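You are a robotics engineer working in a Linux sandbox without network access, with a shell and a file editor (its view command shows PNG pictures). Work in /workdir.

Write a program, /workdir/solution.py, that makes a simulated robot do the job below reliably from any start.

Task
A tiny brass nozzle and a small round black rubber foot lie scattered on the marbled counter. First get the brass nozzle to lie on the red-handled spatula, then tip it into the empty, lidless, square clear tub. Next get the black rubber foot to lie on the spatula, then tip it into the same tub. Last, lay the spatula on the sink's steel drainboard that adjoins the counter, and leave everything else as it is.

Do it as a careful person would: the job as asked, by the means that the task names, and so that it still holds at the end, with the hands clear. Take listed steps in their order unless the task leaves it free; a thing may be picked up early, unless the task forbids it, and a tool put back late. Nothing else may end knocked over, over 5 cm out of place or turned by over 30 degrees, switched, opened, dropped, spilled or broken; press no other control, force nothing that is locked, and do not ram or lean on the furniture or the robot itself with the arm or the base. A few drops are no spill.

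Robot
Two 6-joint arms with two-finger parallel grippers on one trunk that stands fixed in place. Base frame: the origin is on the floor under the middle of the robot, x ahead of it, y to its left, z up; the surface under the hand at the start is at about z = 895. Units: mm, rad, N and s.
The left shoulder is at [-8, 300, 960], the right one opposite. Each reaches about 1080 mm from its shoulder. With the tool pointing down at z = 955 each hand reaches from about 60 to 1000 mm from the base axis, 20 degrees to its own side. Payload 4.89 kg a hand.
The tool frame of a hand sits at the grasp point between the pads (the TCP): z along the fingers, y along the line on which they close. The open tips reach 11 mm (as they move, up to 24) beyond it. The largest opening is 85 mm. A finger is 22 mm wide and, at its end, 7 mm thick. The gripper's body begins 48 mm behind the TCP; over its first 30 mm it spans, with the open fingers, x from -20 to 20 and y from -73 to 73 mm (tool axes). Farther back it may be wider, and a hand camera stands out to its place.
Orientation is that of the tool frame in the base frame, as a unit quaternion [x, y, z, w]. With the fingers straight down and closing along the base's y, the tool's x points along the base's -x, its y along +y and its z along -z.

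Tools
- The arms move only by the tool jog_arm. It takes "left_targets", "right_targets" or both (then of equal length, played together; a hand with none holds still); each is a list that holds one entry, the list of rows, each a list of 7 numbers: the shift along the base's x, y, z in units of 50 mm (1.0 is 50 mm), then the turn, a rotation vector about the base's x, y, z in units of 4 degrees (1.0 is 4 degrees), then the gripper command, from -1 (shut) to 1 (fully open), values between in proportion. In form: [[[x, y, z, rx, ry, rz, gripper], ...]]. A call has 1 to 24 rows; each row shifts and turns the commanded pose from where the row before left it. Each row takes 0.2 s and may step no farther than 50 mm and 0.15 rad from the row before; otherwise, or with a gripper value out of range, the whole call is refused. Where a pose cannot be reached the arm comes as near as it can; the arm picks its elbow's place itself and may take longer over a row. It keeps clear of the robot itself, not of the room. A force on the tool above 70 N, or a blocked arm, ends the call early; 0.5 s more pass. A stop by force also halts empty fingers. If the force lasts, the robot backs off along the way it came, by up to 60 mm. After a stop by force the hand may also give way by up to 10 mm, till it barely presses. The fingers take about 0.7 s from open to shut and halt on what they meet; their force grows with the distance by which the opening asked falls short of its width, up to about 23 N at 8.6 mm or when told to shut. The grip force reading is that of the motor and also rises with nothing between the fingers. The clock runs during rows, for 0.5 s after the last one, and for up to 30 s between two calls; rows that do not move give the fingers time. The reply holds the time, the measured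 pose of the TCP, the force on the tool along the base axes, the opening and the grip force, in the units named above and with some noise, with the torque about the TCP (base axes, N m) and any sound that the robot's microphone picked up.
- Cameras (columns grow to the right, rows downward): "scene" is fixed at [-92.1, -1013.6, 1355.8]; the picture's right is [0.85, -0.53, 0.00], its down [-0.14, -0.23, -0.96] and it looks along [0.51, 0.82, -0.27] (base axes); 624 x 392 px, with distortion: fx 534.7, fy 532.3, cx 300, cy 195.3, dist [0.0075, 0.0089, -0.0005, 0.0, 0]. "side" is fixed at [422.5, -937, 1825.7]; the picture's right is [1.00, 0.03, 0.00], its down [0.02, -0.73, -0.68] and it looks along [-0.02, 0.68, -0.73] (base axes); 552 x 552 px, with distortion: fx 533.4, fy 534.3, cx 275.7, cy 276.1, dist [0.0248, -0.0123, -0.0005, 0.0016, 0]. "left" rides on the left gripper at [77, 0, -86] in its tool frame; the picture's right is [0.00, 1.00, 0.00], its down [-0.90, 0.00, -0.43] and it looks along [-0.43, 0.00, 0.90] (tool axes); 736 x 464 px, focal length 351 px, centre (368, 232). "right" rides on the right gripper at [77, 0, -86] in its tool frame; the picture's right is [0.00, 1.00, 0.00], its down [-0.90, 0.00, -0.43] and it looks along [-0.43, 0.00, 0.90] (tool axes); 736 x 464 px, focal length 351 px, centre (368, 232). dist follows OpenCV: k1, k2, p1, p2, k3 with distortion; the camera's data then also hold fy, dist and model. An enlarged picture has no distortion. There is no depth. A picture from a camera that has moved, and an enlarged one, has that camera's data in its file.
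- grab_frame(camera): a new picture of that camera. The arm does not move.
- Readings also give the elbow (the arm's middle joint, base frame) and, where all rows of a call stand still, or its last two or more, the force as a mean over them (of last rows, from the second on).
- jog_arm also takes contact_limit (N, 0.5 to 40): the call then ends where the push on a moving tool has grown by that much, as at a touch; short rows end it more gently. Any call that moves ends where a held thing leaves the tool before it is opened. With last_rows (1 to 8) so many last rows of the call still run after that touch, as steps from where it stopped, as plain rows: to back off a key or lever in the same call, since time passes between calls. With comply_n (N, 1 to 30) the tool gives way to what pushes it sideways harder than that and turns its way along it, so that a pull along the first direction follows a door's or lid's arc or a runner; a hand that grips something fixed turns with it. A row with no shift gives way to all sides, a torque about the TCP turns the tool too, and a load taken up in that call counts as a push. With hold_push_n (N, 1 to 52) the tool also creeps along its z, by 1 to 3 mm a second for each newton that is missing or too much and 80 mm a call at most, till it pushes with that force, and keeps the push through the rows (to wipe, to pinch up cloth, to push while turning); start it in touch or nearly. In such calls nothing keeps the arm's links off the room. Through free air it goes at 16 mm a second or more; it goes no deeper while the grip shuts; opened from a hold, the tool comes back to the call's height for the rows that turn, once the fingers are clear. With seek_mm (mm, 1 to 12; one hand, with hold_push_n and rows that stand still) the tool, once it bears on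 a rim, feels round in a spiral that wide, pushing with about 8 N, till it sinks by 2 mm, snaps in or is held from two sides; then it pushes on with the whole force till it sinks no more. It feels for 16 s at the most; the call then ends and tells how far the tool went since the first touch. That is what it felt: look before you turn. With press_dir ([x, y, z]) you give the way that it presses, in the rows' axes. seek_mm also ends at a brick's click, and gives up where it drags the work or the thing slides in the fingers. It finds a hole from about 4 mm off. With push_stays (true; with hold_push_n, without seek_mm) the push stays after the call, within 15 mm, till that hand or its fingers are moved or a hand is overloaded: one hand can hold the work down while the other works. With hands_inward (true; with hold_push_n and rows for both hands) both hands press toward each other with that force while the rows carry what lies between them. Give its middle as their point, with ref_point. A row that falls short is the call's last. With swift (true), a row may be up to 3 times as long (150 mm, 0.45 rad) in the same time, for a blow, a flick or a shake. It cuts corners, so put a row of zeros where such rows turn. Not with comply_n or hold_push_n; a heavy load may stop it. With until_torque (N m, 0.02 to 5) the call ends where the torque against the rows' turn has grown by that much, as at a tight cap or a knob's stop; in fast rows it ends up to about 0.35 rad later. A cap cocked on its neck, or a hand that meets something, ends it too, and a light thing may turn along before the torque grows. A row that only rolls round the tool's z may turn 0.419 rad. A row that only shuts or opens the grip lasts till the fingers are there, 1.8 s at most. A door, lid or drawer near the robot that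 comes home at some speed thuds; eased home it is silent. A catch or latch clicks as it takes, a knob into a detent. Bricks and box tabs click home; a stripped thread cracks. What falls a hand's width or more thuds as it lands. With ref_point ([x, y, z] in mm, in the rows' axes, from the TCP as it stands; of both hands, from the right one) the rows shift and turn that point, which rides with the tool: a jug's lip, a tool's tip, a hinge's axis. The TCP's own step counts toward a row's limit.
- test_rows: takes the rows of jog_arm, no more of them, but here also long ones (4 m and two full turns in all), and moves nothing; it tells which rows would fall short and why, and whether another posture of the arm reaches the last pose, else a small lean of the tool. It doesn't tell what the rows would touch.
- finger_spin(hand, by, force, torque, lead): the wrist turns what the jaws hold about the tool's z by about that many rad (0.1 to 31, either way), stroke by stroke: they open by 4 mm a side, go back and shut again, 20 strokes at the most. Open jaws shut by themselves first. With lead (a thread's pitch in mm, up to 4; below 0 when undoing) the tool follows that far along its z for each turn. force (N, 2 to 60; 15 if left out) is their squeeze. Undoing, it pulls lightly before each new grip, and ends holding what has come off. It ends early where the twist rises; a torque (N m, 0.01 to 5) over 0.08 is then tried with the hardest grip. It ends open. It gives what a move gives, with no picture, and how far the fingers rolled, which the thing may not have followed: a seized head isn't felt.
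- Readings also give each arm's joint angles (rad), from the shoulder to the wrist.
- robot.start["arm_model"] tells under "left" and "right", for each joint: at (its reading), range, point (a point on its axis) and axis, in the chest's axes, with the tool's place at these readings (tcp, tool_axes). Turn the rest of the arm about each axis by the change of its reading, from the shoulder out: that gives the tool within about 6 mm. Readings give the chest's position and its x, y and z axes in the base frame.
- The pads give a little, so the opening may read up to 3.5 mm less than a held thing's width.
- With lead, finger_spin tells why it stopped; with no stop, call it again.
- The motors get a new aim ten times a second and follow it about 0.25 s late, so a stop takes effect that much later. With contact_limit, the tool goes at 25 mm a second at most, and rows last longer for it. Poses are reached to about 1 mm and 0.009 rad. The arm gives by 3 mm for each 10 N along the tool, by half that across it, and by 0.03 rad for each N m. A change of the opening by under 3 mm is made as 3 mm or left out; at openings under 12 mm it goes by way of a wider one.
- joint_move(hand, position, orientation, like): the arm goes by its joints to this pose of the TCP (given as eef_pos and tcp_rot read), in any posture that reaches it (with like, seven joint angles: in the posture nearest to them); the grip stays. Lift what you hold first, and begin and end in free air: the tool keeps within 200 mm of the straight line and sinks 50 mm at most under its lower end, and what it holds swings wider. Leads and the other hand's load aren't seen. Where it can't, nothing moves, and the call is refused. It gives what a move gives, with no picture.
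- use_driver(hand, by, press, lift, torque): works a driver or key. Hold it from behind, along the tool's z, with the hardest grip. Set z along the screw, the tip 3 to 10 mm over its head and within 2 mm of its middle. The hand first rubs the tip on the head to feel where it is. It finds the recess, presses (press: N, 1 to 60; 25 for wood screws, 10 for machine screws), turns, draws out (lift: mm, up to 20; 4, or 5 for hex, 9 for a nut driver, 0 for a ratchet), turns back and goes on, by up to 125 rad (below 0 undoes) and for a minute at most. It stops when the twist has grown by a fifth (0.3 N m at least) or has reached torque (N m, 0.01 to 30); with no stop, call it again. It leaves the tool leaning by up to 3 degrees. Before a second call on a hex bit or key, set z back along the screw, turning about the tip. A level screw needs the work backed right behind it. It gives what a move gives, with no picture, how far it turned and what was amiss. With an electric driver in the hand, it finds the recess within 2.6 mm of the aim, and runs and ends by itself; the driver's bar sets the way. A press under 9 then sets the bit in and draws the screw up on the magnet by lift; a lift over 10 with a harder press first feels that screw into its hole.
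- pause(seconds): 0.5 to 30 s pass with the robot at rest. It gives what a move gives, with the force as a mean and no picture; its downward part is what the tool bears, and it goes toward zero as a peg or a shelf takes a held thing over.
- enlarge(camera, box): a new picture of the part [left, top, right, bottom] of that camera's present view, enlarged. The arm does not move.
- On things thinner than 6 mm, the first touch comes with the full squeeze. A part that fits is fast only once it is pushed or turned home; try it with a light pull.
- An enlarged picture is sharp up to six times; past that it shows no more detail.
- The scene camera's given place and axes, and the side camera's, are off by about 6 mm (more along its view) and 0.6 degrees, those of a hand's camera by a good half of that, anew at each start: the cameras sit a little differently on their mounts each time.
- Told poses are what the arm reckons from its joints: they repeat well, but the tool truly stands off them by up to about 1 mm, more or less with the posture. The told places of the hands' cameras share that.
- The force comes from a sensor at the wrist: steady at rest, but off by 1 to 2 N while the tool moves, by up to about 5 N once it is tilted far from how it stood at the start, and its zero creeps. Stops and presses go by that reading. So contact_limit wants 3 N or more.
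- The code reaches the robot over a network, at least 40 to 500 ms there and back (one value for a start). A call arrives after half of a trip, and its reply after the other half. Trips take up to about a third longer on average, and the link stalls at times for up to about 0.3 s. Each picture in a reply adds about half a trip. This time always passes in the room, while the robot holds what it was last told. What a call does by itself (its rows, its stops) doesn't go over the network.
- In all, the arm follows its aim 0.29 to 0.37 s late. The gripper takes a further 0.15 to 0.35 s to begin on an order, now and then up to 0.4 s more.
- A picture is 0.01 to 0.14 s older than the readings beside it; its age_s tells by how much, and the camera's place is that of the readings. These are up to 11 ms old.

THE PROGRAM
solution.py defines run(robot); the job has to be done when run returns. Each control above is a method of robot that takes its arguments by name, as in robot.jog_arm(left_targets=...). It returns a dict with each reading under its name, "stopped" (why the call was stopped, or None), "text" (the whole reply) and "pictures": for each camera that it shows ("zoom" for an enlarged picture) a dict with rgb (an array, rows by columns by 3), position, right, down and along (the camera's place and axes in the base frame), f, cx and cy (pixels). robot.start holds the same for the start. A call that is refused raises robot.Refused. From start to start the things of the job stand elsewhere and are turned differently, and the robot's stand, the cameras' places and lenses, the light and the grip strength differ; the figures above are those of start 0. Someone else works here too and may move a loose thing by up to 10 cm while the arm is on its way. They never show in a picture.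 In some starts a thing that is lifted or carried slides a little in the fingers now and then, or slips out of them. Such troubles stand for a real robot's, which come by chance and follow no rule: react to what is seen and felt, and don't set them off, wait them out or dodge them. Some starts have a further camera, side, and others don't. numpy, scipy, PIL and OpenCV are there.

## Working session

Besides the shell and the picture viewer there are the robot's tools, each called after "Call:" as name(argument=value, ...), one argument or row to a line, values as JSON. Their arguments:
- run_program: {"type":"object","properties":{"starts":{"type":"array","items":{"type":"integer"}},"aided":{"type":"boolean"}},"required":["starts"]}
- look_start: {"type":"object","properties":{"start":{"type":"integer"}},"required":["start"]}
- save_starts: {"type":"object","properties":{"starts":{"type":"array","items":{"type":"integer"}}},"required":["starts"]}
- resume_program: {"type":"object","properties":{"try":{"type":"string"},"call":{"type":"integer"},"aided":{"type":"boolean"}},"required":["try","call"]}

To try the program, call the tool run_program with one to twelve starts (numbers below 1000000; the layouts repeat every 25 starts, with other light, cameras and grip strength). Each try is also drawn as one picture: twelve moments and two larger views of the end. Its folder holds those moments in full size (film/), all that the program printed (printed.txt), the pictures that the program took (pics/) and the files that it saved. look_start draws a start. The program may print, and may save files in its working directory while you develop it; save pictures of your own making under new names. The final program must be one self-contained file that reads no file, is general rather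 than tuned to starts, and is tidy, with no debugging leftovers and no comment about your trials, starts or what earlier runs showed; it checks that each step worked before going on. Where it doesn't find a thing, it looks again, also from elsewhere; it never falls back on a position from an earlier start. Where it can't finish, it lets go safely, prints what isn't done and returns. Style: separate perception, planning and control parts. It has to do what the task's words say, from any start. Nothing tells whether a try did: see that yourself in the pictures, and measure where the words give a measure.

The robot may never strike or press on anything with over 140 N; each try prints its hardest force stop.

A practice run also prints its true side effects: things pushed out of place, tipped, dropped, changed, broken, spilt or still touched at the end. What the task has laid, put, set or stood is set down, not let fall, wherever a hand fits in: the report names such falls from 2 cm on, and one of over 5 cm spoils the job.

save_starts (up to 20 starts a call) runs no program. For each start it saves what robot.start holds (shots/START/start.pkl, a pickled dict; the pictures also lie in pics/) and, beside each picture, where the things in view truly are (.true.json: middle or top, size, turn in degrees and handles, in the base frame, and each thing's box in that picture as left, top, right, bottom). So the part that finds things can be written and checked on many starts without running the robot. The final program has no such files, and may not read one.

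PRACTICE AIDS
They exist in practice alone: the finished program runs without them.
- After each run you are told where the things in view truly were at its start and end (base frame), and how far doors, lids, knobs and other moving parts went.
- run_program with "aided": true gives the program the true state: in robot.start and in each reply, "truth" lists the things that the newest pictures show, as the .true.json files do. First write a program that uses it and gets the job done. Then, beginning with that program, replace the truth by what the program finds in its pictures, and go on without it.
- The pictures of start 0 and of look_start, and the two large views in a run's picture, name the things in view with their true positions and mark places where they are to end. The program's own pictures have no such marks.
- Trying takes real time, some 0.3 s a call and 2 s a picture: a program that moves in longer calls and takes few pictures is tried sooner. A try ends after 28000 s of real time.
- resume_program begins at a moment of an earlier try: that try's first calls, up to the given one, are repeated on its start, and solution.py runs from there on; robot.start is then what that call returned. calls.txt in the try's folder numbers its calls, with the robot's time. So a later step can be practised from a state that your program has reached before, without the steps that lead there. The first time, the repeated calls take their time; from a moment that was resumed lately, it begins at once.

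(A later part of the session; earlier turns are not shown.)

```bash
cd /workdir && sed -n 960,1400p solution.py
```

```text
    legs = []
    for first, last in zip(states, states[1:]):
        change = last - first
        turning = abs(change[3]) + np.linalg.norm(change[4:])
        count = int(np.ceil(max(np.linalg.norm(change[:3]) / step, turning / turn) - 0.01))
        if count:
            legs.append(np.linspace(first, last, count + 1))
    return np.concatenate(legs) if legs else np.array(states[-1:])


def gap(centres, radii, other_centres, other_radii):
    """The least distance between a stack of sets of balls and one other set."""
    if not len(other_radii):
        return np.full(centres.shape[:-2], np.inf)
    squares = ((centres ** 2).sum(axis=-1)[..., None] + (other_centres ** 2).sum(axis=-1)
               - 2 * centres @ other_centres.T)
    return (np.sqrt(np.maximum(squares, 0)) - radii[:, None] - other_radii).min(axis=(-2, -1))


def box_distance(level, upright):
    """Distance to a body from the level and the upright distance to its faces."""
    return (np.hypot(np.maximum(level, 0), np.maximum(upright, 0))
            + np.minimum(np.maximum(level, upright), 0))


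class Posture:
    """How an arm stands, elbow up, with its hand at these poses."""

    def __init__(self, side, poses):
        inward = 1.0 if side == "right" else -1.0
        base = ARM_BASE * [1, inward, 1]
        wrist = poses.backed(HAND_LENGTH).place - base
        radius = np.maximum(level_distance(wrist, 0.0), WRIST_OFFSET)
        self.swing = (np.arctan2(wrist[..., 1], wrist[..., 0])
                      - inward * np.arcsin(WRIST_OFFSET / radius))
        out, across = unit(self.swing), unit(self.swing + np.pi / 2)
        link = np.cross(poses.axes[..., 2], across)
        link /= np.linalg.norm(link, axis=-1, keepdims=True)
        self.roll = np.arctan2((poses.axes[..., 1] * link).sum(axis=-1),
                               -(poses.axes[..., 0] * link).sum(axis=-1))
        bend = wrist - WRIST_LINK * link
        forearm_end = bend - inward * WRIST_OFFSET * across
        span = np.linalg.norm(forearm_end, axis=-1)
        cosine = (UPPER_ARM ** 2 + span ** 2 - FOREARM ** 2) / (2 * UPPER_ARM * span)
        rise = (np.arctan2(forearm_end[..., 2], (forearm_end * out).sum(axis=-1))
                + np.arccos(np.clip(cosine, -1, 1)))[..., None]
        elbow = UPPER_ARM * (np.cos(rise) * out + np.sin(rise) * UP)
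        shoulder = inward * WRIST_OFFSET * across

        links = [bend, (bend + forearm_end) / 2, shoulder + elbow, shoulder + elbow / 2]
        links += [forearm_end + share * (elbow - forearm_end) for share in np.linspace(0, 1, 6)]
        self.centres = base + np.stack(links, axis=-2)
        self.radii = np.array([55.0, 50, 70, 65, 58, 50, 50, 50, 55, 70])
        self.shoulder_front = base[0] + SHOULDER_BULGE * np.sin(np.maximum(-inward * self.swing, 0))
        self.slack = np.minimum(np.minimum(LONGEST_SPAN - span, span - SHORTEST_SPAN),
                                200.0 * (ROLL_LIMIT - np.abs(self.roll)))


@dataclass
class Limb:
    """An arm with its hand.

    `hold` is the hand's pose in the frame of the `held` thing.  `shunned` are
    the postures in which the arm met something, or that it could not get to.
    """
    side: str
    pose: Pose = None
    opening: float = FULLY_OPEN
    held: Thing = None
    hold: Pose = None
    shunned: tuple = ()

    def shun(self, pose):
        self.shunned += (Posture(self.side, pose).centres,)

    def state(self, pose):
        """The hand's state at this pose, with the heading that the wrist can roll to."""
        wrist = -pose.axes[:, 2]
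        lean = wrist[:2] / np.sinc(np.arccos(np.clip(wrist[2], -1, 1)) / np.pi)
        upright = turned([lean[1], -lean[0], 0]) @ pose.axes
        posture = Posture(self.side, pose)
        natural = posture.swing - posture.roll
        heading = natural + wrap(np.arctan2(-upright[1, 0], -upright[0, 0]) - natural)
        return np.r_[pose.place, heading, lean]

    def turning(self, poses):
        """How far the wrist has to roll to get to these poses."""
        return np.abs(Posture(self.side, poses).roll - Posture(self.side, self.pose).roll)

    def note_slope(self, slope):
        """Correct the hold if the held thing has turned between the fingertips; true if so."""
        way = self.hold.inverse().axes[:, 0]
        angle = wrap(2 * (slope - np.arctan2(-way[2], way[0]))) / 2
        if abs(angle) < 0.05:
            return False
        pinch = np.array([0.0, 0.0, fingertip_reach(self.opening) - 4.0])
        self.hold = self.hold @ Pose(pinch, turned([0.0, -angle, 0.0])) @ Pose(-pinch, np.eye(3))
        return True

    def load(self, poses):
        """Centres and radii of the balls that cover the held thing."""
        balls = self.held.balls
        return (poses @ self.hold.inverse()).to_base(balls[:, :3]), balls[:, 3]

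    def balls(self, poses):
        """Centres and radii of the balls that cover the arm, the hand and its load."""
        tip, half = fingertip_reach(self.opening), self.opening / 2
        body = [(0, 0, -255, 50), (0, 0, -210, 42), (0, 0, -170, 45), (0, 0, -130, 45),
                (0, 0, -90, 45), (80, 0, -92, 25), (-42, 0, -120, 25)]
        finger = [(0, half + 4, tip - 10, 12), (0, half + 9, tip - 32, 14),
                  (0, 26 + 0.55 * half, -35, 20), (0, 39 + 0.25 * half, -62, 25)]
        hand = np.vstack([body, finger, np.multiply(finger, [1, -1, 1, 1])])
        arm = Posture(self.side, poses)
        sets = [(poses.to_base(hand[:, :3]), hand[:, 3]), (arm.centres, arm.radii)]
        centres, radii = zip(*sets, *([self.load(poses)] if self.held else []))
        return np.concatenate(centres, axis=-2), np.concatenate(radii)


def camera_pixel(hand, point):
    """Where a point shows in the picture of a hand at this pose, or these poses."""
    seen = ((hand.inverse() @ Pose(point, np.eye(3))).place - CAMERA_PLACE) @ CAMERA_AXES.T
    return CAMERA_CENTRE + CAMERA_F * seen[..., :2] / seen[..., 2:]


def zoom_box(hand, tub):
    """The part of the hand camera's picture that shows the tub and the counter round it."""
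    middle = tub.place + TUB_HEIGHT / 2 * UP
    centre = camera_pixel(hand, middle)
    half = CAMERA_F * np.array([270.0, 190.0]) / np.linalg.norm(hand.to_base(CAMERA_PLACE) - middle)
    corners = np.clip([centre - half, centre + half], 0, 2 * CAMERA_CENTRE)
    return [int(value) for value in corners.ravel()]


def grasps_on(thing, level_only=False):
    """Hand poses in the thing's frame with the open fingertips on the ground, and their costs."""
    if thing is SPATULA and level_only:
        along, heading, pitch, roll = combinations((-10, 10, 30), (0,), (0,), (0,))
    elif thing is SPATULA:
        along, heading, pitch, roll = combinations(
            (-10, 15, 40, 62, -40, -65), (0, np.pi), (0, 0.2, -0.2, 0.42, -0.42, 0.65, 0.87),
            (0, 0.17, -0.17))
    else:
        along, heading, pitch, roll = combinations(
            (0,), np.radians(np.arange(0, 360, 30)), (0, 0.15, -0.15, 0.32, -0.32, -0.6), (0,))
    lean = pitch[:, None] * unit(heading) + roll[:, None] * unit(heading + np.pi / 2)
    poses = hand_pose(np.c_[along, np.zeros((len(along), 2)), heading, lean[:, :2]])
    corner = np.abs(poses.axes[:, 2, :2]) @ [HALF_FINGER, thing.opening / 2 + 7.0]
    costs = np.abs(along + 10) / 80 + 3.0 * np.abs(pitch) + 8.0 * np.abs(roll)
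    return poses.backed(fingertip_reach(thing.opening)).raised(corner), costs


def righting_grasps(part):
    """Hand poses in the frame of a toppled part, with the open fingertips on the ground.

    The wrist leans toward the part's head, and as far the other way once it stands.
    """
    slant = part.topple / 2
    tips = pitched(HALF_FINGER * np.array([-1.0, 0.0, np.sin(slant)]),
                   np.array([0.0, np.pi]), np.array([-slant, slant]))
    return (part.toppled.inverse() @ tips).backed(fingertip_reach(part.opening))


def cheapest(costs, clearances, what):
    """The index of the best choice among those that keep clear of everything."""
    totals = np.where(clearances >= MARGIN, costs + np.maximum(35.0 - clearances, 0) / 30, np.inf)
    if not np.isfinite(totals.min()):
        raise Setback(f"there is no room {what}")
    return int(totals.argmin())


class Planner:
    """Chooses poses and paths that keep the arms clear of the room and of each other."""

    def __init__(self, world, right, left):
        self.world, self.right, self.left = world, right, left

    def to_fixtures(self, points):
        counter = self.world.counter
        to_wall, height = counter.back - points[..., 0], points[..., 2] - counter.z

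        def to_fitting(depth, bottom, top):
            return box_distance(to_wall - depth, np.maximum(bottom - height, height - top))

        to_splashback = np.maximum(to_fitting(*SINK_SPLASHBACK), counter.left - points[..., 1])
        beside_rim = points[..., 1] - counter.left - SINK_RIM_OFFSET
        to_rim = np.hypot(beside_rim, np.maximum(height, 0)) - SINK_RIM_RADIUS
        to_clutter = box_distance(counter.to_clutter(points), height - CLUTTER_HEIGHT)
        return np.min([to_wall, to_fitting(*FAUCET), to_fitting(*SHELF), to_splashback, to_rim,
                       to_clutter, points[..., 0] - counter.front + AISLE], axis=0)

    def beside_tub(self, points):
        """Level distance from the tub's lip, negative over the tub."""
        return rounded_distance(self.world.tub.to_own(points), TUB_LIP)

    def to_tub(self, points):
        """Distance to the tub's walls, from outside or inside."""
        own = self.world.tub.to_own(points)
        over_rim = own[..., 2] - TUB_HEIGHT
        taper = np.minimum(over_rim, 0) * (TUB_OPENING - TUB_FLOOR)[0] / TUB_HEIGHT
        within = taper - rounded_distance(own, TUB_OPENING)
        return box_distance(np.maximum(rounded_distance(own, TUB_LIP) - taper, within), over_rim)

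    def loose_balls(self, ignored=()):
        lying = [np.c_[pose.to_base(thing.balls[:, :3]), thing.balls[:, 3]]
                 for thing, pose in self.world.poses.items()
                 if pose is not None and thing not in ignored]
        balls = np.vstack(lying + [np.zeros((0, 4))])
        return balls[:, :3], balls[:, 3]

    def clearance(self, limb, poses, ignored=()):
        """How much room the limb has at these poses, the limits of its joints included."""
        own, other = (self.right, self.left) if limb.side == "right" else (self.left, self.right)
        centres, radii = limb.balls(poses)
        posture = Posture(limb.side, poses)
        to_room = np.minimum(self.to_fixtures(centres), self.to_tub(centres)) - radii
        to_shunned = [np.linalg.norm(posture.centres - shunned, axis=-1).max(axis=-1) / 3
                      for shunned in own.shunned]
        return np.min([to_room.min(axis=-1), posture.slack, *to_shunned,
                       self.world.counter.front - posture.shoulder_front,
                       gap(centres, radii, *other.balls(other.pose)) - 20.0,
                       gap(centres, radii, *self.loose_balls(ignored)) + 7.0], axis=0)

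    def route(self, limb, goal):
        """The corners of a way to the goal: up, across, and down again."""
        counter = self.world.counter
        lowest = counter.z + fingertip_reach(0) + CARRY_GAP
        ends = [(pose, limb.state(pose)) for pose in (limb.pose, goal)]
        heights = {max(pose.place[2], lowest) for pose, _ in ends}
        if limb.held:
            hang = limb.pose.place[2] - limb.load(limb.pose)[0][:, 2].min()
            heights |= {counter.z + hang + top + CARRY_GAP for top in (SINK_RIM_RADIUS, TUB_HEIGHT)}
        else:
            heights.add(lowest + TUB_HEIGHT - 10)
        vias = combinations(counter.back - np.array([200, 350, 500]),
                            counter.left - np.arange(30, 700, 150)).T

        def lifts(pose, state):
            back = -pose.axes[:, 2]
            ways = (back, UP) if back[2] < (0.995 if limb.held else 0.9) else (back,)
            places = [pose.place + max(height - pose.place[2], 0.0) / way[2] * way
                      for height in heights for way in ways]
            return [np.r_[place, state[3:]] for place in np.unique(np.round(places, 1), axis=0)]

        options = []
        rises, falls = (lifts(*end) for end in ends)
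        for rise, fall, via in itertools.product(rises, falls, [None, *vias]):
            midway = np.r_[max(rise[2], fall[2]), (rise[3:] + fall[3:]) / 2]
            detour = [] if via is None else [np.r_[via, midway]]
            corners = [ends[0][1], rise, *detour, fall, ends[1][1]]
            poses = hand_pose(spaced(corners, 12.0, 0.07))
            options.append((self._path_cost(limb, poses), corners, poses))
        best, least = None, MARGIN + 2.0
        for _, corners, poses in sorted(options, key=lambda option: option[0]):
            shortfall = self._shortfall(limb, poses)
            if shortfall <= 2.0:
                return corners
            if shortfall < least - 0.5:
                best, least = corners, shortfall
        if best is None:
            raise Setback(f"there is no clear way for the {limb.side} hand")
        return best

    def _shortfall(self, limb, poses):
        """How much room a path lacks; near its ends it need only gain on what they have."""
        room = self.clearance(limb, poses)
        gain = 0.5 * np.arange(len(room))
        return (np.minimum(MARGIN, np.minimum(room[0] + gain, room[-1] + gain[::-1])) - room).max()

    def _path_cost(self, limb, poses):
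        """Short ways are best.  An empty hand keeps high; a load keeps low and off the tub."""
        world = self.world
        centres, radii = limb.balls(poses)
        lost = world.poses[SPATULA] is None and not limb.held
        top = PROPPED_HEIGHT if lost else TUB_HEIGHT + 5
        low = centres[..., 2] - radii < world.counter.z + top
        costs = 1.0 + 4.0 * (low & (self.beside_tub(centres) - radii < 70)).any(axis=-1)
        if limb.held:
            load, _ = limb.load(poses)
            costs += (load[..., 2].min(axis=-1) - world.drainboard.z) / 80
            costs += 30.0 * (self.beside_tub(load).min(axis=-1) < 25)
            costs += 10.0 * (load[:, -1, 0] < world.counter.front + 40)
        else:
            costs += 3.0 * low.any(axis=-1)
        return costs.sum()

    def grasp_room(self, thing, grasps):
        """Clearance of the right hand on its way down to these grasps."""
        return np.minimum(*self._room_over_and_at(thing, grasps))

    def _room_over_and_at(self, thing, grasps):
        pose = self.world.poses[thing]
        rides = thing is not SPATULA and pose is not None and self.world.on_blade(pose.place)
        return (self.clearance(Limb("right"), grasps.backed(LOW_HOVER), [thing]),
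                self.clearance(Limb("right", opening=thing.opening), grasps,
                               [thing, SPATULA] if rides else [thing]))

    def grasp(self, thing, level_only=False):
        """The pose at which the right hand's fingertips touch the ground beside the thing.

        If the thing lies right against something, the fingers may brush that.
        """
        grasps, costs = grasps_on(thing, level_only)
        grasps = self.world.poses[thing] @ grasps
        costs = costs + 0.15 * self.right.turning(grasps)
        over, at = self._room_over_and_at(thing, grasps)
        lacking = MARGIN + 1.0 - at[over >= MARGIN].max(initial=-np.inf)
        room = np.minimum(over, at + np.clip(lacking, 0.0, 3 * MARGIN))
        return grasps[cheapest(costs, room, f"to take the {thing.name}")]

    def righting_grasp(self, part, toppled):
        """A grasp by which the part, lying at this pose, can be stood on its stem; or None."""
        grasps = toppled @ righting_grasps(part)
        room = self.grasp_room(part, grasps)
        if room.max() < MARGIN:
            return None
        return grasps[cheapest(0.15 * self.right.turning(grasps), room, f"beside the {part.name}")]

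    def vantage(self, thing):
        """A pose from which the right camera sees the thing well."""
        pose = self.world.poses[thing]
        if thing is SPATULA:
            poses, costs = self._over_handle(pose)
        elif self.world.in_tub(pose.place):
            poses, costs = self._straight_over(self.world.tub.place, 340.0)
        else:
            poses, costs = self._straight_over(pose.place, 260.0)
        costs = costs + 0.15 * self.right.turning(poses)
        return poses[cheapest(costs, self.clearance(self.right, poses), f"to see the {thing.name}")]

    def _over_handle(self, spatula):
        """Poses high over the grasps, and their costs; the camera should face the blade."""
        grasps, costs = grasps_on(SPATULA)
        grasps = spatula @ grasps
        facing_away = grasps.axes[:, :, 0] @ spatula.axes[:, 0] > 0
        cramped = self.grasp_room(SPATULA, grasps) < MARGIN
        return grasps.backed(HIGH_HOVER), costs + 0.6 * facing_away + cramped

    @staticmethod
    def _straight_over(place, height):
        """Poses with the camera at this height over the place, or nearly, and their costs."""
        aside = np.arange(-120, 121, 30)
        x, y, heading, pitch = combinations(aside, aside, np.radians(np.arange(0, 360, 45)),
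                                            (-0.15, 0.0, 0.2, 0.45))
        cameras = place + np.c_[x, y, np.full_like(x, height)]
        poses = pitched(cameras, heading, pitch) @ Pose(-CAMERA_PLACE, np.eye(3))
        off_centre = np.abs(camera_pixel(poses, place) - CAMERA_CENTRE * [1, 0.65]).max(axis=-1)
        return poses, np.hypot(x, y) / 35 + (off_centre / 90) ** 2

    def tub_posts(self):
        """Poses from which the right camera sees round the tub, and what leans on it."""
        posts = []
        for aside in 90.0 * unit(np.radians(np.arange(0, 360, 60))):
            poses, costs = self._straight_over(self.world.tub.place + aside, 450.0)
            posts.append(poses[np.argmin(costs + 0.15 * self.right.turning(poses)
                                         + 100.0 * (self.clearance(self.right, poses) < MARGIN))])
        return posts

    def crowded(self, part):
        """Whether the spatula lies too close beside the part for the fingers to get at it."""
        grasps = self.world.poses[part] @ grasps_on(part)[0]
        to_spatula = level_distance(self.world.poses[SPATULA].to_base(SPATULA.balls[:, :3]),
                                    self.world.poses[part].place).min()
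        return to_spatula < 60.0 and self.grasp_room(part, grasps).max() < MARGIN

    def handiness(self, spatulas):
        """Room to spare for loading spatulas at these poses and for lifting them level."""
        counter = self.world.counter
        load = (spatulas @ Pose(LOAD_POINT, np.eye(3))).place
        grasp = spatulas @ grasps_on(SPATULA, level_only=True)[0][0]
        ends = spatulas.to_base(SPATULA.balls[:, :3])
        loading = Posture("right", Pose(load, grasp.axes).raised(2 * CARRY_GAP))
        return np.min([self.grasp_room(SPATULA, grasp),
                       (self.to_fixtures(loading.centres) - loading.radii).min(axis=-1),
                       counter.inside(load) - 55.0, counter.back - 140.0 - load[..., 0],
                       counter.inside(grasp.place), self.beside_tub(load) - 65.0,
                       self.beside_tub(ends).min(axis=-1) - 15.0], axis=0)

    def _laying_room(self, hands):
        """Clearance of the right hand as it sets its load down at these poses and opens."""
        limb = replace(self.right, opening=self.right.held.opening)
        return np.minimum(self.clearance(limb, hands),
                          self.clearance(limb, hands.raised(CARRY_GAP)))

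    def free_spot(self, lie=None):
        """The right hand's pose for setting its load down on the open counter.

        `lie` is the true pose of a toppled part in the frame by which it is
        held; that gets a spot with room to stand it up.
        """
        counter, limb = self.world.counter, self.right
        x, y, heading = combinations(np.arange(counter.front + 90, counter.back - 120, 40),
                                     np.arange(counter.left - 70, counter.left - 700, -40),
                                     np.radians(np.arange(0, 360, 30)))
        spots = Pose.level(np.c_[x, y, np.full_like(x, counter.z)], heading)
        hands = spots @ limb.hold
        centres, radii = limb.load(hands)
        apart = np.minimum(gap(centres, radii, *self.loose_balls()),
                           self.beside_tub(centres).min(axis=-1))
        room = np.min([self._laying_room(hands), counter.inside(centres).min(axis=-1) - 15,
                       apart - 25], axis=0)
        if limb.held is SPATULA:
            room = np.minimum(room, self.handiness(spots) - 10)
        costs = (level_distance(hands.place, limb.pose.place) / 250 + 0.3 * limb.turning(hands)
                 + np.maximum(90 - apart, 0) / 40)
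        if lie is not None:
            grasps = (spots @ lie)[:, None] @ righting_grasps(limb.held)
            costs += np.maximum(70 - self.grasp_room(limb.held, grasps).max(axis=-1), 0) / 10
        return hands[cheapest(costs, room, f"to set the {limb.held.name} down")]

    def blade_spot(self):
        """The right hand's pose for setting its part on the blade."""
        load = self.world.poses[SPATULA].to_base(LOAD_POINT)
        hands = Pose.level(load, np.radians(np.arange(0, 360, 15))) @ self.right.hold
        limb = replace(self.right, opening=self.right.held.opening)
        room = self.clearance(limb, hands, [SPATULA])
        return hands[cheapest(0.3 * limb.turning(hands), room, "over the blade")]

    def drainboard_spot(self):
        """The right hand's pose for laying the spatula well within the drainboard."""
        board, limb = self.world.drainboard, self.right
        cells = board.grid.cells(board.z)[::12, ::12].reshape(-1, 3)
        cells = cells[board.inside(cells) > 50]
        headings = np.radians(np.arange(0, 360, 20))
        hands = Pose.level(np.repeat(cells, len(headings), axis=0),
                           np.tile(headings, len(cells))) @ limb.hold
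        within = board.inside(limb.load(hands)[0]).min(axis=-1)
        room = np.min([self._laying_room(hands), within - 15,
                       self.clearance(limb, hands.raised(DRAINBOARD_DEPTH + CARRY_GAP))], axis=0)
        costs = (np.maximum(90 - within, 0) / 30 + 0.15 * limb.turning(hands)
                 + level_distance(hands.place, limb.pose.place) / 1000)
        return hands[cheapest(costs, room, "on the drainboard")]

    def tipping(self):
        """The right hand's states from holding the blade level over the tub to tipping it in.

        The blade dips toward its tip; where the wall is in the hand's way, it
        dips to one side.
        """
        limb = self.right
        headings, slews = combinations(np.radians(np.arange(0, 360, 15)),
                                       np.radians([0, 30, -30, 60, -60, 85, -85]))
```

```bash
cd /workdir && sed -n 1400,1810p solution.py
```

```text
                                       np.radians([0, 30, -30, 60, -60, 85, -85]))
        level = self._tipped(headings, slews, 0.0, SPOUT_HIGHEST)
        steep = self._tipped(headings, slews, STEEPEST_TIP, TUB_HEIGHT + 15.0)
        room = np.minimum(self.clearance(limb, level), self.clearance(limb, steep))
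        approach = level_distance(level.place, limb.pose.place)
        costs = (1.2 * np.abs(slews) + approach / 250 + 0.3 * limb.turning(level)
                 + np.maximum(35 - room, 0) / 20)

        angles = np.linspace(0, STEEPEST_TIP, 12)
        heights = np.arange(SPOUT_HIGHEST, SPOUT_LOWEST, -3.0)
        for choice in (index for index in np.argsort(costs) if room[index] >= MARGIN):
            poses = self._tipped(headings[choice], slews[choice], angles[:, None], heights)
            clear = np.logical_and.accumulate(self.clearance(limb, poses) >= MARGIN, axis=1)
            if clear[:, 0].all():
                lowest = clear.sum(axis=1) - 1
                states = [limb.state(poses[step, low]) for step, low in enumerate(lowest)]
                if np.abs(np.diff(states, axis=0)[:, 3]).max() < 0.5:
                    return [limb.state(poses[0, 0])] + states
        raise Setback("there is no room to tip the spatula")

    def _tipped(self, heading, slew, angle, height):
        """Hand poses with the blade turned down by `angle` toward `heading + slew`.

        It turns about the point of its edge where the part leaves; that is held
        at `height` over the counter, a little past the tub's middle.
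        """
        with np.errstate(divide="ignore"):
            run = np.minimum((BLADE_TIP - LOAD_POINT[0]) / np.cos(slew),
                             BLADE_WIDTH / 2 / np.abs(np.sin(slew)))
        spout = LOAD_POINT + np.asarray(run)[..., None] * unit(slew)
        past = np.asarray(15.0 * np.cos(slew) - 10.0 * np.abs(np.sin(slew)))[..., None]
        target = self.world.tub.place + past * unit(heading + slew) + np.multiply.outer(height, UP)
        dip = turned(np.asarray(angle)[..., None] * unit(heading + slew + np.pi / 2))
        spatula = Pose(target, dip) @ Pose.level(np.zeros(3), heading) @ Pose(-spout, np.eye(3))
        return spatula @ self.right.hold

    def watch_posts(self, tipping):
        """Poses, best first, from which the left camera sees the tub and is not in the way."""
        tub = self.world.tub
        places = combinations(self.world.counter.back - np.array([160, 260, 360, 460]),
                              np.arange(-250, 400, 70), tub.place[2] + np.array([260, 310])).T
        way = tub.place + TUB_HEIGHT * UP - places
        slant = np.arctan2(level_distance(way, 0.0) + 77.0, 86.0 - way[:, 2])
        poses = pitched(places, np.arctan2(way[:, 1], way[:, 0]), -np.clip(slant - 0.45, 0, 0.6))

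        swept, radii = self.right.balls(hand_pose(tipping[::3]))
        apart = gap(*self.left.balls(poses), swept.reshape(-1, 3), np.tile(radii, len(swept)))
        room = np.minimum(self.clearance(self.left, poses) - 10, apart - 50)

        cameras = poses.to_base(CAMERA_PLACE[None])
        lines = tub.to_base(LIP_OUTLINE[::4]) - cameras
        lines /= np.linalg.norm(lines, axis=-1, keepdims=True)
        misses = np.linalg.norm(np.cross(lines[:, :, None], (swept[0] - cameras)[:, None]), axis=-1)
        costs = slant + 1.5 * (misses < radii).any(axis=-1).mean(axis=-1)
        return [poses[index] for index in np.argsort(costs) if room[index] >= MARGIN]


# =============================================================================
# Control
# =============================================================================

ROWS_PER_CALL, ROW_SHIFT, ROW_TURN = 24, 50.0, np.radians(4.0)
FREE_PACE, CARRY_PACE, TIP_PACE = (45.0, 0.14), (24.0, 0.1), (12.0, 0.05)
TOUCH_FORCE, TIP_FORCE = 3.0, 10.0
EMPTY_WIDTH = 4.0


class Link:
    """The robot, and the newest readings of both arms."""

    def __init__(self, robot):
        self.robot = robot
        self.limbs = {side: Limb(side) for side in ("right", "left")}
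        self._note(robot.start)

    def call(self, tool, **arguments):
        try:
            reply = getattr(self.robot, tool)(**arguments)
        except self.robot.Refused as refusal:
            raise Setback(f"{tool} was refused: {refusal}") from refusal
        if "right_eef_pos" in reply:
            self._note(reply)
        return reply

    def _note(self, reply):
        for side, limb in self.limbs.items():
            axes = Rotation.from_quat(reply[f"{side}_tcp_rot"]).as_matrix()
            limb.pose = Pose(reply[f"{side}_eef_pos"], axes)
            limb.opening = reply[f"{side}_gripper_width"]


class Hand:
    """Moves one arm, works its fingers and takes its pictures."""

    def __init__(self, link, side):
        self.link, self.limb = link, link.limbs[side]
        self.asked_opening = FULLY_OPEN

    def look(self, mount, box=None):
        side = self.limb.side
        if box is None:
            picture = self.link.call("grab_frame", camera=side)["pictures"][side]
        else:
            picture = self.link.call("enlarge", camera=side, box=box)["pictures"]["zoom"]
        return View(picture, side, self.limb.pose.axes, mount)

    def _play(self, poses, **limits):
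        """Pass through the poses, one a row; tells why that was stopped, if it was."""
        limb = self.limb
        places = np.vstack([limb.pose.place, poses.place])
        axes = np.concatenate([limb.pose.axes[None], poses.axes])
        turns = Rotation.from_matrix(axes[1:] @ np.swapaxes(axes[:-1], 1, 2)).as_rotvec()
        grip = np.full(len(turns), 2 * self.asked_opening / FULLY_OPEN - 1)
        rows = np.c_[np.diff(places, axis=0) / ROW_SHIFT, turns / ROW_TURN, grip].tolist()
        for first in range(0, len(rows), ROWS_PER_CALL):
            targets = {f"{limb.side}_targets": [rows[first:first + ROWS_PER_CALL]]}
            stopped = self.link.call("jog_arm", **targets, **limits)["stopped"]
            if "left the tool" in (stopped or "") or (limb.held and limb.opening < EMPTY_WIDTH):
                raise Setback("something slipped out of the fingers")
            if stopped:
                return stopped
        return None

    def follow(self, corners):
        """Go straight from each of these states to the next."""
        poses = hand_pose(spaced(corners, *(CARRY_PACE if self.limb.held else FREE_PACE)))
        stopped = self._play(poses[1:] if len(poses.place) > 1 else poses)
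        if stopped:
            self.limb.shun(self.limb.pose)
            raise Setback(stopped)
        if np.linalg.norm(self.limb.pose.place - poses.place[-1]) > 8.0:
            self.limb.shun(poses[-1])
            raise Setback(f"the {self.limb.side} hand fell short of its goal")

    def go(self, pose):
        self.follow([self.limb.state(self.limb.pose), self.limb.state(pose)])

    def sweep(self, states):
        """Pass gently through these close states without halting, and stop at any knock."""
        dense = spaced([self.limb.state(self.limb.pose), *states], *TIP_PACE)
        moving = np.abs(np.diff(dense, axis=0)).max(axis=1) > 0
        stopped = self._play(hand_pose(dense[1:][moving]), contact_limit=TIP_FORCE)
        if stopped:
            raise Setback(stopped)

    def open_to(self, opening):
        self.asked_opening = opening
        self._play(self.limb.pose[None])

    def touch(self, pose, way, early, late):
        """Go along `way` until something is felt, at most `late` beyond the pose.

        The last `early` mm before the pose are crept.  Tells how far short of
        the pose the touch came, or None if there was none.
        """
        ahead = (pose.place - self.limb.pose.place) @ way
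        distances = np.r_[np.arange(ahead, early, -3.0), np.arange(min(early, ahead), -late, -1.0)]
        if not self._play(pose.shifted(-distances[:, None] * way), contact_limit=TOUCH_FORCE):
            return None
        return (pose.place - self.limb.pose.place) @ way

    def pinch(self, thing, pose, grasp):
        """Feel for the ground beside the thing, which lies at `pose`, and take it."""
        self.asked_opening = thing.opening
        short = self.touch(grasp, grasp.axes[:, 2], early=5.0, late=5.0)
        if short is None:
            short = -4.0
        elif short > 5.5:
            raise Setback(f"the fingers met something above the {thing.name}")
        grasp, pose = grasp.backed(short), pose.raised(short)
        growth = fingertip_reach(0) - fingertip_reach(thing.opening)
        self.go(grasp.backed(6.0))
        upright = pose.axes[2, 2] > 0.9
        for height, narrowest, widest in thing.pinches if upright else thing.pinches[-1:]:
            self.go(grasp.backed(height + growth))
            self.open_to(0.0)
            if narrowest < self.limb.opening < widest:
                self.limb.held, self.limb.hold = thing, pose.inverse() @ self.limb.pose
                return
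            self.open_to(thing.opening)
        raise Setback(f"the fingers missed the {thing.name}")

    def set_down(self, pose, early=7.0, late=14.0):
        """Lower the held thing till it bears, and let go; tells where it was left."""
        if self.touch(pose, -UP, early, late) is None:
            raise Setback(f"nothing was felt under the {self.limb.held.name}")
        left_at = self.limb.pose @ self.limb.hold.inverse()
        self.release()
        return left_at

    def release(self):
        """Open the fingers, draw them back, and open them fully."""
        opening = self.limb.held.opening if self.limb.held else max(self.limb.opening, 40.0)
        self.limb.held = self.limb.hold = None
        self.open_to(min(opening, FULLY_OPEN))
        try:
            self.go(self.limb.pose.backed(LOW_HOVER))
        except Setback:
            self.go(self.limb.pose.raised(LOW_HOVER))
        self.open_to(FULLY_OPEN)


# =============================================================================
# The job
# =============================================================================

def post(x, y, height, heading, pitch):
    """A pose high over the counter; the angles are in degrees."""
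    return pitched([x, y, NOMINAL_COUNTER_Z + height], np.radians(heading), np.radians(pitch))


RIGHT_POSTS = [post(420, -540, 335, 0, 5), post(380, -300, 335, 0, 5), post(360, -60, 335, 0, 5),
               post(470, 110, 305, 90, 10), post(600, -10, 305, 0, 0), post(640, -290, 305, 0, 0),
               post(610, -590, 305, 0, 0), post(520, -520, 305, -90, 25),
               post(550, -210, 305, -90, 25)]
MORE_POSTS = [post(480, -400, 260, -40, 10), post(560, -330, 260, 50, 10),
              post(420, -150, 260, 40, 15), post(560, -60, 260, -50, 10),
              post(450, 200, 260, 45, 0)]
LEFT_POSTS = [post(480, -40, 305, -70, -15), post(450, 330, 335, 0, 5)]
LEFT_REST = post(380, 520, 405, 0, 0)

MOST_STEPS, MOST_SETBACKS_IN_A_ROW, MOST_RIGHTINGS = 30, 8, 8


class Job:
    """Does the task step by step, and before each step looks at how things stand."""

    def __init__(self, robot):
        self.link = Link(robot)
        self.right, self.left = Hand(self.link, "right"), Hand(self.link, "left")
        self.world = self.planner = None
        self.spatula_laid, self.rightings = False, 0

    def survey(self):
        """Look the counter over from above, and from more places if that is not enough."""
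        unknown, pictures = np.zeros(6), self.link.robot.start["pictures"]
        views = [View(pictures[side], side, limb.pose.axes, unknown)
                 for side, limb in self.link.limbs.items()]

        def visit(hand, posts):
            for pose in posts:
                hand.go(pose)
                views.append(hand.look(unknown))

        visit(self.right, RIGHT_POSTS[:1])
        visit(self.left, LEFT_POSTS)
        self.left.go(LEFT_REST)
        visit(self.right, RIGHT_POSTS[1:])
        try:
            self.world = World(views)
        except Setback:
            visit(self.right, MORE_POSTS)
            self.world = World(views)
        self.planner = Planner(self.world, self.right.limb, self.left.limb)

    def travel(self, hand, goal):
        hand.follow(self.planner.route(hand.limb, goal))

    def look(self):
        view = self.right.look(self.world.mounts["right"])
        self.world.watch_tub(view)
        return view

    def search(self, thing, views):
        """Look for a lost thing from one post after another, the nearest first."""
        limb = self.right.limb
        posts = [pose for pose in RIGHT_POSTS + MORE_POSTS + self.planner.tub_posts()
                 if self.planner.clearance(limb, pose) >= 0]
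        for pose in sorted(posts, key=lambda at: level_distance(at.place, limb.pose.place)):
            self.travel(self.right, pose)
            views = views + [self.look()]
            if len(views) > 1:
                found = self.world.search(thing, views, all_seen=len(views) >= len(posts))
                if found is not None:
                    return found
        raise Setback(f"the {thing.name} is nowhere to be seen")

    def seek(self, thing):
        """Where the thing lies now, from a close look."""
        poses, views = self.world.poses, []
        for _ in range(4):
            if poses[thing] is None:
                poses[thing] = self.search(thing, views)
            expected = poses[thing]
            self.travel(self.right, self.planner.vantage(thing))
            views = [self.look()]
            poses[thing] = self.world.sight(thing, views[0])
            if is_near(expected, poses[thing], 60.0, 0.5 if thing is SPATULA else np.inf):
                return poses[thing]
        raise Setback(f"the {thing.name} can't be made out")

    def pick(self, thing, level_only=False):
        """Take the thing, if a last look from just above shows it still in its place."""
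        poses, grasp = self.world.poses, self.planner.grasp(thing, level_only)
        self.travel(self.right, grasp.backed(LOW_HOVER))
        view = self.look()
        seen = self.world.sight(thing, view) if view.axes[2, 2] < -0.6 else poses[thing]
        if not is_near(poses[thing], seen, 8.0, 0.1):
            poses[thing] = None if thing is SPATULA else poses[thing]
            raise Setback(f"the {thing.name} is not where it was")
        self.right.pinch(thing, seen, seen @ poses[thing].inverse() @ grasp)
        poses[thing] = None

    def has_slid(self):
        """Whether the spatula has turned in the fingers since it was last looked at."""
        limb = self.right.limb
        if limb.held is not SPATULA:
            return False
        slope = handle_slope(self.right.look(self.world.mounts["right"]), limb.pose)
        return slope is not None and limb.note_slope(slope)

    def put(self, choose_spot, **tolerances):
        """Carry the held thing to the spot that the planner chooses, and set it down."""
        thing = self.right.limb.held
        for _ in range(3):
            spot = choose_spot()
            self.travel(self.right, spot.raised(CARRY_GAP))
            if not self.has_slid():
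                break
        self.world.poses[thing] = self.world.flat_under(self.right.set_down(spot, **tolerances))

    def stand_up(self, part, toppled):
        """Stand a toppled part on the blade, or else move it to where there is room for that."""
        self.rightings += 1
        grasp = self.planner.righting_grasp(part, toppled)
        if grasp is None:
            lie = self.world.poses[part].inverse() @ toppled
            self.pick(part)
            self.put(lambda: self.planner.free_spot(lie))
        else:
            self.travel(self.right, grasp.backed(LOW_HOVER))
            self.right.pinch(part, toppled, grasp)
            self.world.poses[part] = None
            self.put(self.planner.blade_spot)

    def check_tub(self, tipping):
        """Make sure with the left camera that the tub is under the blade."""
        right, mount = self.right.limb, self.world.mounts["left"]
        for pose in self.planner.watch_posts(tipping)[:10:3]:
            self.travel(self.left, pose)
            view = self.left.look(mount, zoom_box(self.left.limb.pose, self.world.tub))
            view.hide(*right.balls(right.pose))
            if self.world.watch_tub(view):
                return
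        raise Setback("the tub can't be made out")

    def tip(self, part):
        """Carry the loaded spatula over the tub, tip it, and lay it down again."""
        self.pick(SPATULA, level_only=True)
        self.world.poses[part] = None
        for _ in range(5):
            tub, tipping = self.world.tub, self.planner.tipping()
            self.travel(self.right, hand_pose(tipping[0]))
            if not self.has_slid():
                self.check_tub(tipping)
                if self.world.tub is tub:
                    break
                self.travel(self.left, LEFT_REST)
        else:
            raise Setback("the blade can't be brought over the tub")
        self.right.sweep(tipping[1:])
        self.link.call("pause", seconds=1.0)
        self.world.poses[part] = tub
        self.right.follow(tipping[::-1][::3] + tipping[:1])
        self.travel(self.left, LEFT_REST)
        self.has_slid()
        self.put(self.planner.free_spot)

    def advance(self, part):
        """Take the next step in getting the part into the tub; true once it is seen there.

        On its side the part would roll off the blade, so it is stood up first.
        """
        place = self.seek(part).place
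        if self.world.in_tub(place):
            return True
        may_right = self.rightings < MOST_RIGHTINGS
        toppled = find_toppled(part, self.look(), place) if may_right else None
        spatula = self.seek(SPATULA)
        handy = self.planner.handiness(spatula) >= MARGIN and not self.world.is_propped(spatula)
        if handy and toppled is None and self.world.on_blade(place, margin=11.0):
            self.tip(part)
        elif not handy or self.planner.crowded(part):
            self.pick(SPATULA)
            self.put(self.planner.free_spot)
        elif toppled is not None:
            self.stand_up(part, toppled)
        else:
            self.pick(part)
            self.put(self.planner.blade_spot)
        return False

    def put_spatula_away(self):
        """Take the next step in laying the spatula on the drainboard; true once it lies there."""
        outline = self.seek(SPATULA).to_base(SPATULA.balls[:, :3])
        if self.spatula_laid and self.world.drainboard.inside(outline).min() > 0:
            return True
        self.spatula_laid = False
        self.pick(SPATULA)
        self.put(self.planner.drainboard_spot, early=12.0, late=20.0)
        self.spatula_laid = True
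        return False

    def recover(self):
        """Get both hands empty and open, and the spatula lying flat."""
        right, world = self.right.limb, self.world
        if right.held and right.opening < EMPTY_WIDTH:
            if right.held is not SPATULA:
                world.poses[right.held] = world.flat_under(right.pose @ right.hold.inverse())
            right.held = right.hold = None
        if level_distance(self.left.limb.pose.place, LEFT_REST.place) > 20:
```

```bash
cd /workdir && cat build.sh && ls src && grep -n -B3 "The marble goes on up" src/*.py; tail -c 200 src/p2*.py | cat -A | tail -4
```

```text
#!/bin/bash
cd /workdir
cat src/p[0-6]_*.py > lib.py
if [ "$1" = dev ]; then cat lib.py src/dev_tail.py > solution.py; else cp lib.py solution.py; fi
dev_drop.py
dev_reach.py
dev_tail.py
dev_topple.py
p0_head.py
p1_view.py
p2_find.py
p3_counter.py
p4_plan.py
p5_control.py
p6_job.py
src/p3_counter.py:1:# The marble goes on up the backsplash, so the counter looks this much deeper than it is.
se.level(place, heading) @ part.toppled)$
                         for heading in np.radians(np.arange(0, 360, 6))), key=lambda fit: fit[0])$
    return pose if overlap > max(standing, 0.74) else None$
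$
```

```bash
cd /workdir && echo "" >> src/p2_find.py && ./build.sh && grep -n -B4 "The marble goes on up" solution.py && python3 -c "import ast;ast.parse(open('solution.py').read());print('ok')" && (python3 -m pyflakes solution.py 2>&1 | head) ; md5sum solution.py; cp solution.py tmp/solution_final_candidate.py
```

```text
716-                         for heading in np.radians(np.arange(0, 360, 6))), key=lambda fit: fit[0])
717-    return pose if overlap > max(standing, 0.74) else None
718-
719-
720:# The marble goes on up the backsplash, so the counter looks this much deeper than it is.
ok
python3.13: No module named pyflakes
7a18e581318870f6f684678d56cc1d1c  solution.py
```

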